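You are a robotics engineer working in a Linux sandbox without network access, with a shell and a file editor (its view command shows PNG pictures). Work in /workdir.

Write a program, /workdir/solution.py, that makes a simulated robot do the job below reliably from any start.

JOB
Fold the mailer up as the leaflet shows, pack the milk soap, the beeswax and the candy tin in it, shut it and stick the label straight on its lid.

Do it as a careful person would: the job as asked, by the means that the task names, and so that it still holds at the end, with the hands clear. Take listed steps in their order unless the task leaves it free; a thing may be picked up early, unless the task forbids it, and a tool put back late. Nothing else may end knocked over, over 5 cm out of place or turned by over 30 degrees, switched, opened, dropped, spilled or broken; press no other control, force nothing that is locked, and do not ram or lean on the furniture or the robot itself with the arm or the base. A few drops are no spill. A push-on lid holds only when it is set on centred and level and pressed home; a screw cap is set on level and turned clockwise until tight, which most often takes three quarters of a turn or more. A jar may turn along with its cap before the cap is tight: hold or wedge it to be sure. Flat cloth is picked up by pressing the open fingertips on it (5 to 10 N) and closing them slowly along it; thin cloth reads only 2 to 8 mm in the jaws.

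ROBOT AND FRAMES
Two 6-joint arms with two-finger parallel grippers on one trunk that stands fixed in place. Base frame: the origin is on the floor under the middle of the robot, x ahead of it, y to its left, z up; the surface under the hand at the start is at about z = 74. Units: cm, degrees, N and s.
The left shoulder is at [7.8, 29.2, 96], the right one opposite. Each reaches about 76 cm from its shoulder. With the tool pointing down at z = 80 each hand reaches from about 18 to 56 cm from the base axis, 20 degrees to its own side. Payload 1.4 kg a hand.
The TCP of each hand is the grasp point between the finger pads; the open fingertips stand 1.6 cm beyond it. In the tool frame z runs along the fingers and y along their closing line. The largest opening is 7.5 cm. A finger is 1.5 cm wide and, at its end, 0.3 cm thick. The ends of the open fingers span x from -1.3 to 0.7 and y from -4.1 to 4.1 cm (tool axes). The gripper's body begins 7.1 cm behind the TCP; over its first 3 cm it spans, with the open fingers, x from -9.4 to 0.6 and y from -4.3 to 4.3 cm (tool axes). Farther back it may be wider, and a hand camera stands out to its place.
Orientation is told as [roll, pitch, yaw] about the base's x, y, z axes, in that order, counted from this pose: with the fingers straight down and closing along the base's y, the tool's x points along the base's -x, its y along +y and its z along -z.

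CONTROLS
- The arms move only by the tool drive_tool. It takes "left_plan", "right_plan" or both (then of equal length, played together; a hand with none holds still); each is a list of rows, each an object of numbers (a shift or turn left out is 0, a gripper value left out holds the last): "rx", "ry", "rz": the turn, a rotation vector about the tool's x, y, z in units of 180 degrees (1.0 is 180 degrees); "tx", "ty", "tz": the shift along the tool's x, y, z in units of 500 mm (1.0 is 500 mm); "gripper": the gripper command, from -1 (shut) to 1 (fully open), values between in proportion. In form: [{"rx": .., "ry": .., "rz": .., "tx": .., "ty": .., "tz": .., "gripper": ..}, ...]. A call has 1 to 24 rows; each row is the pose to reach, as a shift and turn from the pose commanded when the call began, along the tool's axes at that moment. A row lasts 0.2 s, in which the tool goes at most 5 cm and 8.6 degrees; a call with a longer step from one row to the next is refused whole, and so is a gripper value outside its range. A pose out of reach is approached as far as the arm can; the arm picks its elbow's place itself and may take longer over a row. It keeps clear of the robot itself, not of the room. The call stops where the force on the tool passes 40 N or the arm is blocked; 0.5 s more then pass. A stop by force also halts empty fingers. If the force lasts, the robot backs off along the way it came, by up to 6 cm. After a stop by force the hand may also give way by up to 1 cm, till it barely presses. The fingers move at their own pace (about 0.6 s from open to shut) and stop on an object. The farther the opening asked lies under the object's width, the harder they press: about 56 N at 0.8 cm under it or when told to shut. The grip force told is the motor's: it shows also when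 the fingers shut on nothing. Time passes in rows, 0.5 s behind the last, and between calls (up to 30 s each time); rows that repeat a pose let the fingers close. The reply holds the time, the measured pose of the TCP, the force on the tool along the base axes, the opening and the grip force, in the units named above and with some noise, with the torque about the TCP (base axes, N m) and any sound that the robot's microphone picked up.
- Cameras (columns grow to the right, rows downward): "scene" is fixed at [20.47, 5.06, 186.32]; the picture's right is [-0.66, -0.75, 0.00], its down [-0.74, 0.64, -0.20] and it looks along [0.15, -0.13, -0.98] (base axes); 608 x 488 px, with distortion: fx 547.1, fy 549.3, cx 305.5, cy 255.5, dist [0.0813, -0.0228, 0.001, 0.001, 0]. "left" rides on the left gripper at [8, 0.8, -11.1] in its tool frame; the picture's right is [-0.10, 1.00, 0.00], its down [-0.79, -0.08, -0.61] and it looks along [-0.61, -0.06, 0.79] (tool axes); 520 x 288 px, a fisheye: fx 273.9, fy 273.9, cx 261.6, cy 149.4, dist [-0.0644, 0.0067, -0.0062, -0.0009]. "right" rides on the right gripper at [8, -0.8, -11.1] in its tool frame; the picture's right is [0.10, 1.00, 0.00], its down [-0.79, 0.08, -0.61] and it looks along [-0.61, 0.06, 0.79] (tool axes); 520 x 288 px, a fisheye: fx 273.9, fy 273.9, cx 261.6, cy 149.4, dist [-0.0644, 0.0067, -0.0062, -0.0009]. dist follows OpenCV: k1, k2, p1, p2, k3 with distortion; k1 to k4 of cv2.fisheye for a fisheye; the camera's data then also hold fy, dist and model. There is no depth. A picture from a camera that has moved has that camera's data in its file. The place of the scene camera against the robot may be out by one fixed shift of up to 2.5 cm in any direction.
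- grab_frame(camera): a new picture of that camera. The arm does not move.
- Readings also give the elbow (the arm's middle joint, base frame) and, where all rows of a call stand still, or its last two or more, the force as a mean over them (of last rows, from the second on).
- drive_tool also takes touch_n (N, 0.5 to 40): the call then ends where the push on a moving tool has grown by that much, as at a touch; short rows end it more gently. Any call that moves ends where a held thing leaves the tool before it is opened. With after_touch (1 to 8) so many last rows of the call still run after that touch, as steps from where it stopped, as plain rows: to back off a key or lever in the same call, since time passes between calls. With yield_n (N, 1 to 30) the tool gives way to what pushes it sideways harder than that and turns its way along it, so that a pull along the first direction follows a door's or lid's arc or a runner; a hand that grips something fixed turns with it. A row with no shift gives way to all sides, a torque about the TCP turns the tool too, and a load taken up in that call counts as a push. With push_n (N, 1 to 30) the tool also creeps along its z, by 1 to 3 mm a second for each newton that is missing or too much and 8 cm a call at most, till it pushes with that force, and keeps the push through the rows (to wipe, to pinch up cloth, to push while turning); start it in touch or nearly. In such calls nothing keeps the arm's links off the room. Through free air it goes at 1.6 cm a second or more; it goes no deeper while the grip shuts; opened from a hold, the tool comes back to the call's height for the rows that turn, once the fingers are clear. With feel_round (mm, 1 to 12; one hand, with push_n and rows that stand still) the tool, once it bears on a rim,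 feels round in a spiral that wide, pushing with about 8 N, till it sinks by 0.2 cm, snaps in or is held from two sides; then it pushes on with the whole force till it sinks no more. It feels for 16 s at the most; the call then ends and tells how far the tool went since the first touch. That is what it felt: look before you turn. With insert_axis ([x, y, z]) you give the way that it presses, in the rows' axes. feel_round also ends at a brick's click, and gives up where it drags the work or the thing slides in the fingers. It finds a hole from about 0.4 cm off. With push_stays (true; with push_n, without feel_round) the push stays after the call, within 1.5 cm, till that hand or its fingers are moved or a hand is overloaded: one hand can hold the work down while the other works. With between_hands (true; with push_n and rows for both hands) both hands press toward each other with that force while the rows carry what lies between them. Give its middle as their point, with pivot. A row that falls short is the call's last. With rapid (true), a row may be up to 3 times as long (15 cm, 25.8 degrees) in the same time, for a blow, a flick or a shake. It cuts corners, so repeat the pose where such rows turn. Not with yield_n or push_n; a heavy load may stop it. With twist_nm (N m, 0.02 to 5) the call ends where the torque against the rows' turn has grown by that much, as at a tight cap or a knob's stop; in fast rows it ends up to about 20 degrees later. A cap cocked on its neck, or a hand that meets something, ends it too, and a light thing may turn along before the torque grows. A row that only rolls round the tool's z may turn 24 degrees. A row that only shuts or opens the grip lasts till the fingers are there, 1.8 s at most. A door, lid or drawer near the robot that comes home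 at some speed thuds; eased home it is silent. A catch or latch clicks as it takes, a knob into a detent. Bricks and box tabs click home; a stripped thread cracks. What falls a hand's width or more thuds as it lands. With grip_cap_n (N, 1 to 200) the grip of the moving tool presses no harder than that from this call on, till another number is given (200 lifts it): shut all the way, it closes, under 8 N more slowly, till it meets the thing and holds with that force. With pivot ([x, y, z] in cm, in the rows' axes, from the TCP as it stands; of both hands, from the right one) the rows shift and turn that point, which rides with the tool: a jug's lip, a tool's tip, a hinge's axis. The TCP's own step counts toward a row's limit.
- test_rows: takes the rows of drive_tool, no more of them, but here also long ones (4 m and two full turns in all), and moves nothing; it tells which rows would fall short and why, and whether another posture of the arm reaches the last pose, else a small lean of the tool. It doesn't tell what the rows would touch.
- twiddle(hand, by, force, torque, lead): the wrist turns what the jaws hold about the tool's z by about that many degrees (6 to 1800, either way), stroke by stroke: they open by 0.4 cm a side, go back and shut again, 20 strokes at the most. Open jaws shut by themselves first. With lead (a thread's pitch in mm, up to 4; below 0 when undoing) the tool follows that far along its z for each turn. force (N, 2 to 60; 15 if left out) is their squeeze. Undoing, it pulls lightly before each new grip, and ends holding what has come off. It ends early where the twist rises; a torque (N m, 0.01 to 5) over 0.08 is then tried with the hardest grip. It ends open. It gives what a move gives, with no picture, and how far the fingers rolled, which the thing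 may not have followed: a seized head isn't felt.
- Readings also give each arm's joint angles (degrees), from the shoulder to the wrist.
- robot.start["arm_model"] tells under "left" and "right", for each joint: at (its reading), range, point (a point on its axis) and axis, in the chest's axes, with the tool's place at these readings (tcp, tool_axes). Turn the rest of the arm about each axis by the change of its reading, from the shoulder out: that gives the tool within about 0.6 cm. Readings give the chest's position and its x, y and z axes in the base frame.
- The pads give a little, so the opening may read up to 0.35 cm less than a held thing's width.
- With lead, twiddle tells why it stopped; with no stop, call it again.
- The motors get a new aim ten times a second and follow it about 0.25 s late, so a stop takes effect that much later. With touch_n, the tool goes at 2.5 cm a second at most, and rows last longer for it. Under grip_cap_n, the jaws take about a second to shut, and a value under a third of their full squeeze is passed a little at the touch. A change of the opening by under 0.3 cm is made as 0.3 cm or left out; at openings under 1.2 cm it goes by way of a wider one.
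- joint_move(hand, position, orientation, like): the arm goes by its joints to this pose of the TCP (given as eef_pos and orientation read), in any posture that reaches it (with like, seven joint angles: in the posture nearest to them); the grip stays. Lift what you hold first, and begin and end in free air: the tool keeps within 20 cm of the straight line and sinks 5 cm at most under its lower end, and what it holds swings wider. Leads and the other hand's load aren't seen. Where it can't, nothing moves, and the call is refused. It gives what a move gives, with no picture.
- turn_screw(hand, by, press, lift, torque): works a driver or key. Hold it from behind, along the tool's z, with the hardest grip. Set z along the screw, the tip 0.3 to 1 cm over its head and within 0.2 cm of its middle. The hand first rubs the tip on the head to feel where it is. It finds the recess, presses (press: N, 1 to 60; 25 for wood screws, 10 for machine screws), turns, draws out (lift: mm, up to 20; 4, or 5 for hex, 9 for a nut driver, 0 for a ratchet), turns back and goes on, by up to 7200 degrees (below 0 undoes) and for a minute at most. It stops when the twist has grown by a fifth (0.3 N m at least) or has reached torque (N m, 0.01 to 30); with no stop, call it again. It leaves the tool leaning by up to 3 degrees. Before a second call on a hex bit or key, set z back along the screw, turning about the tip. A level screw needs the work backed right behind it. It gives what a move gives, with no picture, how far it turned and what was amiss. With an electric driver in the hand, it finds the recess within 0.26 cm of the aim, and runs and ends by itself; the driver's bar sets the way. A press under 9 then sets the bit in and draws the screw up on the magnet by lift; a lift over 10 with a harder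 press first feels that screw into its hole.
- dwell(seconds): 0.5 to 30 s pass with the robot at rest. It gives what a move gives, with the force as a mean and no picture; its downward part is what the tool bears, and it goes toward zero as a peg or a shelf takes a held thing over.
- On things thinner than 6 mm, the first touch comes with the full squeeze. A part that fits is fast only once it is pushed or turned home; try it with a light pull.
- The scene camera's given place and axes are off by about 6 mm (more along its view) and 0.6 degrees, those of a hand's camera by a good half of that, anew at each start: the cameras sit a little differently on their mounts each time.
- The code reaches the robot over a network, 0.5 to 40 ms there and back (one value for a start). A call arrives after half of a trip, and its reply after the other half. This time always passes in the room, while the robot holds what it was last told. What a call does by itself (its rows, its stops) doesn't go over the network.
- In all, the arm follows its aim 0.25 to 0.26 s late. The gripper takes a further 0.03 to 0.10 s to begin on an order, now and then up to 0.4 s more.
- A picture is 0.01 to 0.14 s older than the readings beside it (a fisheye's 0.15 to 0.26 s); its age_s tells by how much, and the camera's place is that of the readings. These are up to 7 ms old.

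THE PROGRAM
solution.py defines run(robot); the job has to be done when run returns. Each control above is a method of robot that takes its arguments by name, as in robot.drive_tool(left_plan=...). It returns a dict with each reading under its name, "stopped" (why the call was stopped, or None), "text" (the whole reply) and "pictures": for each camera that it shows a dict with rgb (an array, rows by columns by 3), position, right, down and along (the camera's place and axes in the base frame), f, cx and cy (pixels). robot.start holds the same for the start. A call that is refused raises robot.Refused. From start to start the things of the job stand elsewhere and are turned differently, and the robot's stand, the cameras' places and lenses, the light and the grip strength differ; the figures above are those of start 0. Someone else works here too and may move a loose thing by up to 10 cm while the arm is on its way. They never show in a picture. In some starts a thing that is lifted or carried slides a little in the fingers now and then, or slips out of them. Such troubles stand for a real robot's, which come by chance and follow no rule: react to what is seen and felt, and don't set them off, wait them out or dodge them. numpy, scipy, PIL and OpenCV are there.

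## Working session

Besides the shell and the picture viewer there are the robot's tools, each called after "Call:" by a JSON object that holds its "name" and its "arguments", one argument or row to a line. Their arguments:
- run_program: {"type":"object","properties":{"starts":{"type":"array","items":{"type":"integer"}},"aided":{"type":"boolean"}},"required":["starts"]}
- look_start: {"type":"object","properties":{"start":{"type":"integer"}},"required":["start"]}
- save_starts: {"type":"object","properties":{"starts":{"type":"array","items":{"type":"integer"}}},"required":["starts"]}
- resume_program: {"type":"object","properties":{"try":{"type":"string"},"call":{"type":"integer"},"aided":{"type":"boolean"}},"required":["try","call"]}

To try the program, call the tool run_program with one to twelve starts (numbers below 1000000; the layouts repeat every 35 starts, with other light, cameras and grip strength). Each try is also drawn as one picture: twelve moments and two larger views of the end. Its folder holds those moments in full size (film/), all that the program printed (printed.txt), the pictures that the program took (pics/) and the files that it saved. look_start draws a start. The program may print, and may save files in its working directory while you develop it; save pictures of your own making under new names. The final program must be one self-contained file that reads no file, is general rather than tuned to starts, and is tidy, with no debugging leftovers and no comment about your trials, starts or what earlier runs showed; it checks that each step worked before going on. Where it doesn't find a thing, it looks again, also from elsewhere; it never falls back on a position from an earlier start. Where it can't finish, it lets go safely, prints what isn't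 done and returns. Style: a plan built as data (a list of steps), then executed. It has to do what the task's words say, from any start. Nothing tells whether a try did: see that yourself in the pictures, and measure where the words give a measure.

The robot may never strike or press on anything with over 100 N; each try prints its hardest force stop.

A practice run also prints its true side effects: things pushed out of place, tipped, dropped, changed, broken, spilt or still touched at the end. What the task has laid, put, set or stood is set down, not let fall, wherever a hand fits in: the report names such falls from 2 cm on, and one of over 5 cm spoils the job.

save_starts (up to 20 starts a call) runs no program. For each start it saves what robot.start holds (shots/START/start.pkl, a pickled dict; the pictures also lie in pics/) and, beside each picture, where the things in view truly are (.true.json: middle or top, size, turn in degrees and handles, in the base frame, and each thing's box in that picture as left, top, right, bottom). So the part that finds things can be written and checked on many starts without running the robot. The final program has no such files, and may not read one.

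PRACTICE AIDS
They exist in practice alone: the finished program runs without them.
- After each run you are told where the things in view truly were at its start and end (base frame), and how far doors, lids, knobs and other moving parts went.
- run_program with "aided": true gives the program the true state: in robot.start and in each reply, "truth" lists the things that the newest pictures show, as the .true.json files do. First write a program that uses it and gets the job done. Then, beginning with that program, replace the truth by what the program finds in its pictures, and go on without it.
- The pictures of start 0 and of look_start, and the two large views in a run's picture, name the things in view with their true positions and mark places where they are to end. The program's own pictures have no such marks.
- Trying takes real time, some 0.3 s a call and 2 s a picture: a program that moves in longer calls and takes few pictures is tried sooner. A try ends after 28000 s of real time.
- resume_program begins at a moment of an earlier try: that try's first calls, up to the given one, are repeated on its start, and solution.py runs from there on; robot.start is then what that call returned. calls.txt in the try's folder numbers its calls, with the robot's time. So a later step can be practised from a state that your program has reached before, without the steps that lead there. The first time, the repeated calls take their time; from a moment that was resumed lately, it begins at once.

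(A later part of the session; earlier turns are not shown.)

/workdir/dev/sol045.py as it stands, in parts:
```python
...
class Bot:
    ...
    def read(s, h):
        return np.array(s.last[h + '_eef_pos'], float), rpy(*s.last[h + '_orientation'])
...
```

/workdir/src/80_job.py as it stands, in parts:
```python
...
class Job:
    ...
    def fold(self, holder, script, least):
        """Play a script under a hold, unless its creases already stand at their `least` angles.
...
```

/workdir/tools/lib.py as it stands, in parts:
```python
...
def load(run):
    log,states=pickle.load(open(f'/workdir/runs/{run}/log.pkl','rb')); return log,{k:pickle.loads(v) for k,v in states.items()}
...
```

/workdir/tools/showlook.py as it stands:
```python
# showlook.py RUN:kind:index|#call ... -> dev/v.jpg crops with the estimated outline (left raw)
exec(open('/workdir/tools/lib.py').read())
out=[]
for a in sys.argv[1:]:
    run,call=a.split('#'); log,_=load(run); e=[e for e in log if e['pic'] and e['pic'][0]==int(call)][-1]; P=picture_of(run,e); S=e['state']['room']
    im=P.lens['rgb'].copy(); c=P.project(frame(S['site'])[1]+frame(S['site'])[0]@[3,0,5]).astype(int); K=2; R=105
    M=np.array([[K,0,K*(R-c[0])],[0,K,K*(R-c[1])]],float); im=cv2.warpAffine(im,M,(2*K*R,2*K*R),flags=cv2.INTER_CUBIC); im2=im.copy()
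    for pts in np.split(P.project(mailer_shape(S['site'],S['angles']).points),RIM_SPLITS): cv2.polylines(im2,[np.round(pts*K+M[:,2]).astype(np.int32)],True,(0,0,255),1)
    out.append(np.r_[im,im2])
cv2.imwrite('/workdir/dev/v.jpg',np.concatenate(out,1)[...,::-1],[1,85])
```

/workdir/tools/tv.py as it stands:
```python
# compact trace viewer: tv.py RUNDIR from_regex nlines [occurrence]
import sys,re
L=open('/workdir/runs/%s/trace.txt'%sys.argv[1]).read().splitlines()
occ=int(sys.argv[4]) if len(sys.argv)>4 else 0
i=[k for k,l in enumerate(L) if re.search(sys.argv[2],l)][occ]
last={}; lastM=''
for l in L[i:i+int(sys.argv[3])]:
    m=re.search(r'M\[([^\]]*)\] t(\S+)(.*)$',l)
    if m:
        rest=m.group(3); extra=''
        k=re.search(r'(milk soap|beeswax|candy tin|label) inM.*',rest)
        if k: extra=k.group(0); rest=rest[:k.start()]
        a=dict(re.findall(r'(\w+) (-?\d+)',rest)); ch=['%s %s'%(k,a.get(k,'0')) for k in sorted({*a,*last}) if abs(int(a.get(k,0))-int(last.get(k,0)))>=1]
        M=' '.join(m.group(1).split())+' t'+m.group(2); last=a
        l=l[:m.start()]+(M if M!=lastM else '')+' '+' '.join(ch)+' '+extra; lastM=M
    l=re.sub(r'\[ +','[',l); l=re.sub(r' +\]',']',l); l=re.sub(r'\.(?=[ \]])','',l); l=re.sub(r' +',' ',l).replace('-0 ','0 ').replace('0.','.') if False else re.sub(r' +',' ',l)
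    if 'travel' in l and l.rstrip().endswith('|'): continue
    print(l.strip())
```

View /workdir/dev/v.jpg

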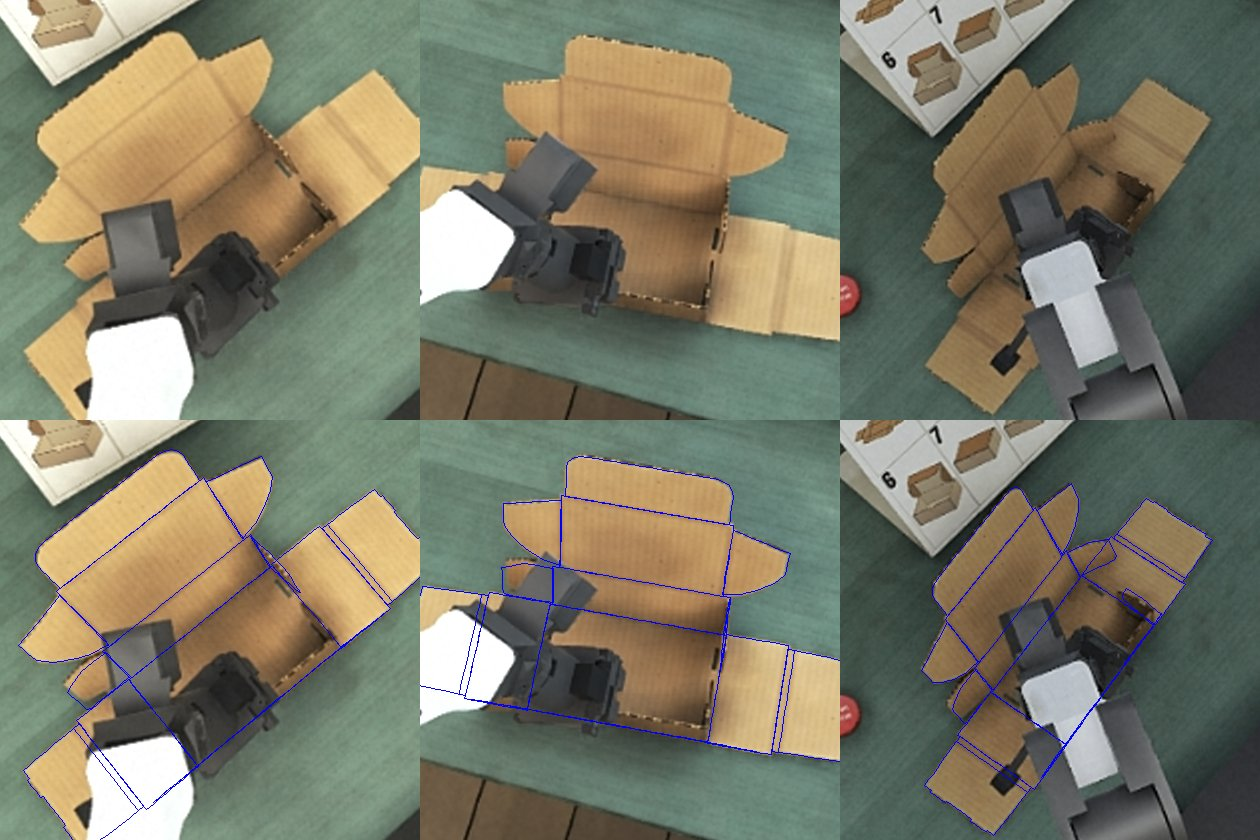

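```bash
cd /workdir && f() { python3 tools/tv.py "$@" | cut -d' ' -f2- | cut -c1-170; echo; }; f 049_start1 "STEP 9" 12; f 049_start2 "STEP 9" 8 | tail -n +5; f 049_start2 "STEP 11" 12; f 049_start10 "STEP 11" 11; f 049_start10 "STEP 15" 22 | grep -v travel
```

```text
#204 STEP 9 fold the right ears in
#205 l [-5.7 4 3.8] err[-0.1 0.3 -0.3] F[1 -3 14] w0.24 | 40.1 8.4 7 t0 Lbe -12 Lfe -9 Rbe -12 Rfe -9 back 80 front 89
#207 r [9.7 -10.4 3.1] err[-0.3 -0 -0] F[-4 0 2] w0.0 |
#209 r [3.4 -5.4 3.1] err[1.1 0.6 1.7] F[-1 -2 1] w0.0 | 40.1 8.4 6 t0 Rbe 32 back 75
#210 r [-0.3 -12.5 3.1] err[-0.3 -0.1 -0.2] F[1 1 -2] w0.0 |
#212 r [-9.7 -10.4 3.1] err[0.1 -0 0.4] F[-1 -1 3] w0.0 | Rfe -4
#213 r [-3.4 -5.4 3.1] err[-0.7 0.2 -0.2] F[4 0 -1] w0.0 | Rfe 167
#214 r [0.3 -12.5 3.1] err[-0.1 0 0] F[-3 1 1] w0.0 | Rfe 93
#216 LOOK [39.8 8.4 6.3] back 75 front 79 Rbe 31 Rfe 85 | d [-0.3 0 0.3]

#184 r [-0.3 -12.5 3.1] err[0.2 -0.1 0] F[1 0 -1] w0.0 | Rbe 85
#186 r [-9.7 -10.4 3.1] err[-0.4 -0.3 -0.2] F[-1 -3 2] w0.0 | Rfe 0

#222 STEP 11 lift the right wall
#223 travel r [41.3 -14.2 78] | 39.2 11.3 5 t0 Lbe -12 Lfe -10 Rbe 87 Rfe 97 back 86 front 90
#224 r [-0.8 -24 1.2] err[-0.2 0.1 0.1] F[-1 0 1] w3.8 |
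#225 r [-0.8 -22.6 1.3] err[-0.1 0.1 -0.1] F[0 -6 -1] w3.85 | Ro 3
#226 r [-0.8 -22.6 1.3] err[-0.2 2 1.1] F[0 0 0] w3.8 | Ro 0 back 85
#227 r [-1.5 -21.3 1.2] err[-0.1 -0.2 -0.1] F[-3 1 1] w3.8 |
#228 r [-1 -7.9 10.6] err[-0.2 0.9 0.3] F[-1 0 0] w4.5 |
#229 r [-1 -18.2 5.8] err[-0.3 0 -0.3] F[0 0 0] w4.5 |
#230 r [-1 -26.3 7] err[-0.1 -0 -0.1] F[-2 1 0] w3.0 |
#232 LOOK [40.1 9.8 4.9] back 86 front 80 | d [0.9 -1.5 -0.1]
#232 TROUBLE the right outer stands at only 1 degrees |

#259 STEP 11 lift the right wall
#260 travel r [40 -5.5 78] | 35.3 18.4 12 t0 Lbe -13 Lfe -10 Rbe 89 Rfe 93 Rw 3 back 86 front 90
#261 r [-0.8 -24 1.2] err[-0.1 0.2 -0] F[-2 0 1] w3.76 |
#262 r [-0.8 -22.6 1.3] err[-0.1 0.1 -0.3] F[-1 -5 -2] w3.84 |
#263 r [-0.8 -22.6 1.3] err[-0 2.2 1.4] F[0 0 2] w3.76 |
#264 r [-1.5 -21.3 1.2] err[-0 -0.1 0] F[-3 0 2] w3.76 |
#265 r [-1 -7.9 10.6] err[-0.2 1 0.4] F[-2 -1 0] w4.48 |
#266 r [-1 -18.2 5.8] err[-0 -0 -0] F[0 1 2] w4.48 |
#267 r [-1 -26.3 7] err[-0.1 -0.1 -0.1] F[-1 1 1] w2.96 |
#269 LOOK [35.8 18.2 11.7] back 87 front 79 Ro 3 | d [0.5 -0.2 -0.3]

#358 STEP 15 fold the left ears in
#359 r [-5.7 -4 3.8] err[-0.2 -0.2 -0.3] F[0 -1 19] w0.24 | 49.3 0.2 12 t0 Lbe -13 Lfe -10 Rbe 90 Rfe 90 Ri 90 Ro 90 Rt 89 Rw 3 back 88 front 90
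#361 l [9.7 10.4 3.1] err[-0.2 -0.2 -0] F[-5 1 2] w0.0 |
#363 l [3.4 5.4 3.1] err[0.7 -0.6 1.3] F[-2 2 1] w0.0 | Lbe 166 back 89
#364 l [-0.3 12.5 3.1] err[-0 0.1 -0.1] F[2 -1 -1] w0.0 | Lbe 94 Lfe -11
#366 l [-9.7 10.4 3.1] err[-0.3 0.2 -0.1] F[-2 3 2] w0.0 | Lfe 0
#367 l [-3.4 5.4 3.1] err[-0.3 0.7 -0.3] F[2 5 0] w0.0 | 49.7 -0.3 9 t0 Lfe 162
#368 l [0.3 12.5 3.1] err[0 0.1 0] F[-3 0 1] w0.0 | Lfe 90
#370 LOOK [50.3 -0.4 9.6] back 86 front 73 Lbe 90 Lfe 85 | d [0.6 -0.1 0.6]
#370 STEP 16 stand the back wall upright
#370 STEP 17 lift the left wall
#372 l [-0.8 24 1.2] err[-0.2 -0.2 0.1] F[-2 1 0] w3.8 |
#373 l [-0.8 22.6 1.3] err[-0.1 -0 -0.2] F[0 5 -2] w3.84 | Lo 3
#374 l [-0.8 22.6 1.3] err[-0.2 -1.4 0.8] F[1 1 1] w3.84 | Li 5 Lo 9 Lt 6
#375 l [-1.5 21.3 1.2] err[-0.1 0.2 -0.1] F[-3 0 1] w3.8 | 49.7 -0.3 10 t0 Li 4 Lo 6 Lt 4
#376 l [-1 7.9 10.6] err[-0.1 1.9 -0.8] F[-1 6 0] w4.56 | Li -9 Lo 90 Lt -7 Lw 64
#377 l [-1 18.2 5.8] err[-0 0.2 -0.1] F[1 0 1] w4.52 | Li 0 Lo 42 Lt 0
#378 l [-1 26.3 7] err[-0.2 0.1 -0.2] F[-3 -1 0] w3.0 |
```

```bash
cd /workdir
cat > /tmp/a.py <<'E'
exec(open('/workdir/tools/lib.py').read())
import re
log,_=load('049_start10')
for e in log:
    if e['kind']=='look' and 330<e['pic'][0]<390: print(e['pic'][0],{k:e['ang'].get(k) for k in ('back','lid','left wing','right wing','left back ear')}, e['things'].get('mailer left lid wing',{}).get('now'))
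print('scoops: step hand | fwd,z after lift | after roll | after enter | true angle')
for s in range(12):
    L=open(f'/workdir/runs/049_start{s}/trace.txt').read().splitlines(); st=None; o=[]
    for i,l in enumerate(L):
        m=re.search(r'STEP (\d+)',l)
        if m: st=int(m.group(1))
        m=re.search(r'([lr]) \[([^\]]*)\] err\[([^\]]*)\] F\[([^\]]*)\] w3\.[6-9]',l)
        if m and st in (4,5,11,17) and abs(float(m.group(2).split()[2])-1.3)<.05 and i+2<len(L) and L[i+1].count(m.group(2)):
            key={4:'front',5:'back',11:'Ro',17:'Lo'}[st]; d={4:(0,1),5:(0,-1),11:(1,1),17:(1,-1)}[st]
            E=[np.array(re.search(r'err\[([^\]]*)\]',x).group(1).split(),float) for x in L[i:i+3]]
            a=lambda x:(re.search(r'\b'+key+r' (-?\d+)',x) or [0,'0'])[1]
            o.append('%d %.1f,%.1f %.1f,%.1f %.1f>%s'%(st,E[0][d[0]]*d[1],E[0][2],E[1][d[0]]*d[1],E[1][2],E[2][d[0]]*d[1],a(L[i+3])))
    print(s,' | '.join(o[:7]))
E
python3 /tmp/a.py
```

```text
335 {'back': 87.9, 'lid': 0.7, 'left wing': 0.1, 'right wing': 3.1, 'left back ear': -12.8} 0.1
340 {'back': 88.0, 'lid': 0.5, 'left wing': 0.1, 'right wing': 3.1, 'left back ear': -12.8} 0.1
350 {'back': 88.0, 'lid': 0.5, 'left wing': 0.1, 'right wing': 3.1, 'left back ear': -12.8} 0.1
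358 {'back': 88.1, 'lid': 0.4, 'left wing': 0.1, 'right wing': 3.1, 'left back ear': -12.8} 0.1
370 {'back': 87.9, 'lid': -1.3, 'left wing': 0.1, 'right wing': 3.1, 'left back ear': 93.5} 0.1
380 {'back': 88.1, 'lid': -1.2, 'left wing': 64.2, 'right wing': 3.0, 'left back ear': 93.5} 64.2
scoops: step hand | fwd,z after lift | after roll | after enter | true angle
0 4 0.1,-0.1 0.2,0.1 -0.6>0 | 5 -0.2,-0.0 -0.1,0.1 -0.3>114 | 11 0.1,-0.2 1.3,0.5 -0.1>90 | 11 2.7,0.2 1.9,0.8 -0.1>9 | 11 2.8,0.2 1.9,0.8 -0.0>10 | 11 2.7,0.2 1.9,0.8 -0.1>11
1 4 0.2,-0.1 0.7,0.4 -0.4>0 | 5 0.2,-0.1 1.0,0.4 -0.2>113 | 11 0.2,-0.1 1.4,0.6 -0.1>90 | 11 2.8,0.4 2.0,0.8 -0.1>41
2 4 0.1,-0.3 0.7,0.5 -0.5>0 | 5 0.1,-0.2 1.5,0.3 0.0>113 | 11 0.1,-0.1 2.0,1.1 -0.2>0 | 11 0.1,-0.1 -0.6,-0.3 -1.7>0 | 11 0.1,-0.2 0.5,0.6 -0.4>91
3 4 0.1,-0.4 1.1,0.6 -0.3>3 | 5 0.2,0.0 1.8,0.3 0.2>113 | 11 0.0,-0.2 1.7,1.0 -0.1>90
4 4 0.2,-0.2 0.4,0.1 -0.5>0 | 5 0.0,-0.2 0.5,0.2 0.0>113 | 11 0.2,-0.1 1.3,0.6 -0.2>90
5 
6 
7 4 0.2,-0.2 0.7,0.4 -0.3>0 | 5 0.1,-0.1 1.2,0.3 0.1>114 | 11 0.2,-0.1 1.5,0.8 -0.3>90
8 4 0.0,-0.3 0.2,0.1 -0.5>0 | 5 -0.0,0.0 0.1,0.2 -0.3>114 | 11 0.0,-0.2 1.3,0.6 -0.1>90 | 11 2.8,0.1 2.1,0.8 -0.2>20 | 11 2.9,0.1 2.0,0.8 -0.1>20 | 11 2.7,0.1 2.1,0.9 -0.1>20
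9 4 0.1,-0.5 0.3,0.1 -0.6>0 | 5 0.2,-0.1 0.4,0.2 -0.1>114 | 11 0.1,-0.2 0.5,0.2 -0.2>90
10 4 -0.0,-0.4 0.3,0.3 -0.5>3 | 5 -0.1,-0.3 0.9,0.3 -0.0>114 | 11 0.1,-0.3 2.2,1.4 -0.1>0 | 11 0.2,-0.1 2.2,1.3 -0.1>0 | 11 0.2,-0.2 0.5,0.5 -0.4>90 | 17 0.0,-0.2 1.4,0.8 -0.2>90
11 4 0.1,-0.1 0.1,0.1 -0.6>0 | 5 0.1,-0.2 0.5,0.2 -0.0>114 | 11 0.2,-0.1 1.2,0.7 -0.1>90
```

```bash
cd /workdir
python3 tools/showlook.py 049_start10#358 049_start10#370 049_start10#380; cat tools/clr.py
```

```text
exec(open('/workdir/tools/lib.py').read())
def panel_pts(angles,names,sp=.4):
    placed=fold_panels(angles); o=[]
    for n in names:
        ol=np.array(PANELS[n].outline,np.float32); lo,hi=ol.min(0),ol.max(0)
        g=[(x,y,0) for x in np.arange(lo[0],hi[0],sp) for y in np.arange(lo[1],hi[1],sp) if cv2.pointPolygonTest(ol,(float(x),float(y)),False)>=0]
        p=np.r_[g,trace_outline(PANELS[n].outline,sp)[0]]; o.append(p@placed[n][0].T+placed[n][1])
    return KDTree(np.concatenate(o))
def tool_hull(hand,g):
    local=(TOOL_ENDS+TOOL_SPREAD*g.width)*[1,SIGN[hand],1]; return local@g.axes.T+g.point-g.axes@g.offset
def clr(hand,g,tree):
    return (tree.query(hull_points(tool_hull(hand,g),12))[0].min(-1)-HULL_RADIUS[:14]).min()-.14
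def track_of(script,hand):
    now=None; out=[]
    for e in script:
        if isinstance(e,Travel) and e.hand==hand and e.goal: now=e.goal; out.append(now)
        for m in (e.moves if isinstance(e,Scoop) else [e]):
            if isinstance(m,Move) and hand in m.goals:
                t=interpolate({hand:now or m.goals[hand][0]},{hand:m.goals[hand]},1,5)[hand]; out+=t; now=m.goals[hand][-1]
    return out
```

View /workdir/dev/v.jpg

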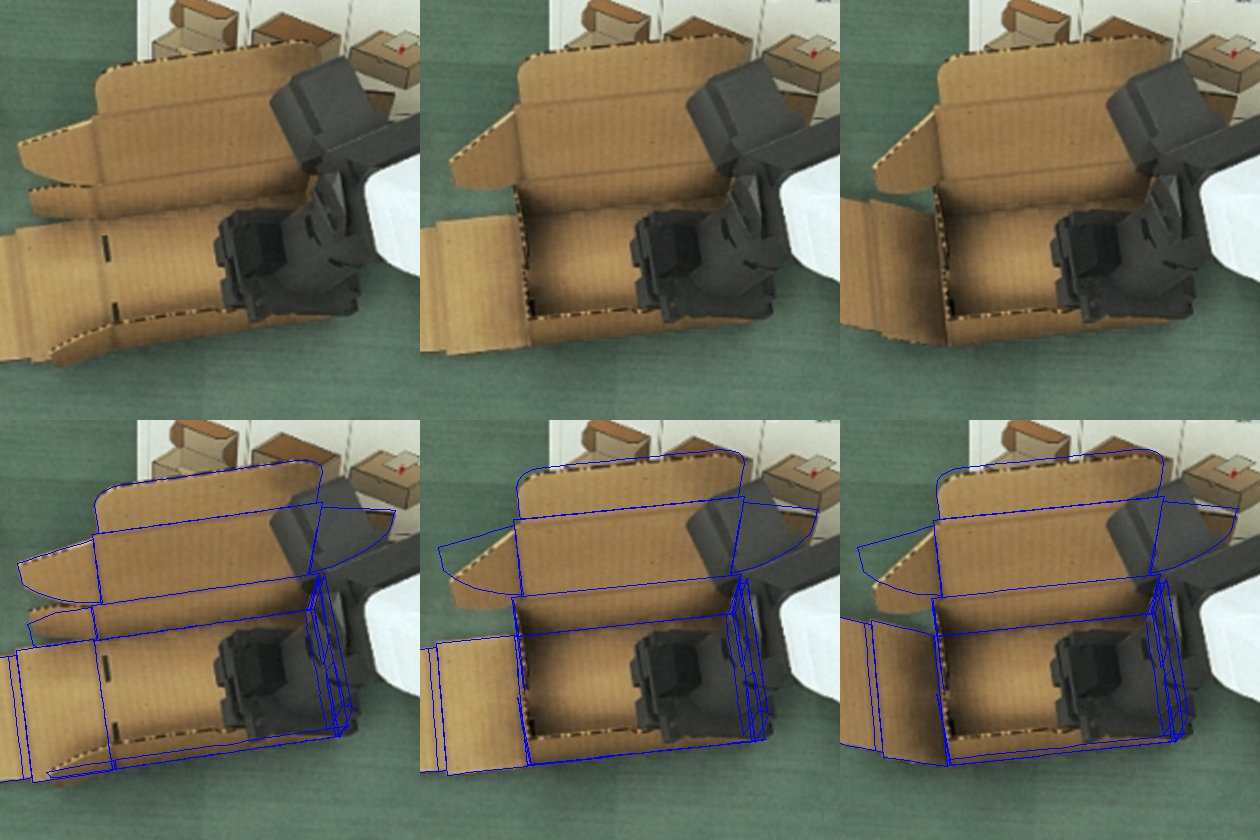

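```bash
cd /workdir; ls; wc -l src/*.py
```

```text
dev
pics
runs
shots
solution.py
src
start0
tools
   129 src/10_base.py
   151 src/20_arm.py
   103 src/30_mailer.py
   525 src/40_scripts.py
   387 src/50_planner.py
   355 src/60_vision.py
   129 src/70_robot.py
   447 src/80_job.py
  2226 total
```

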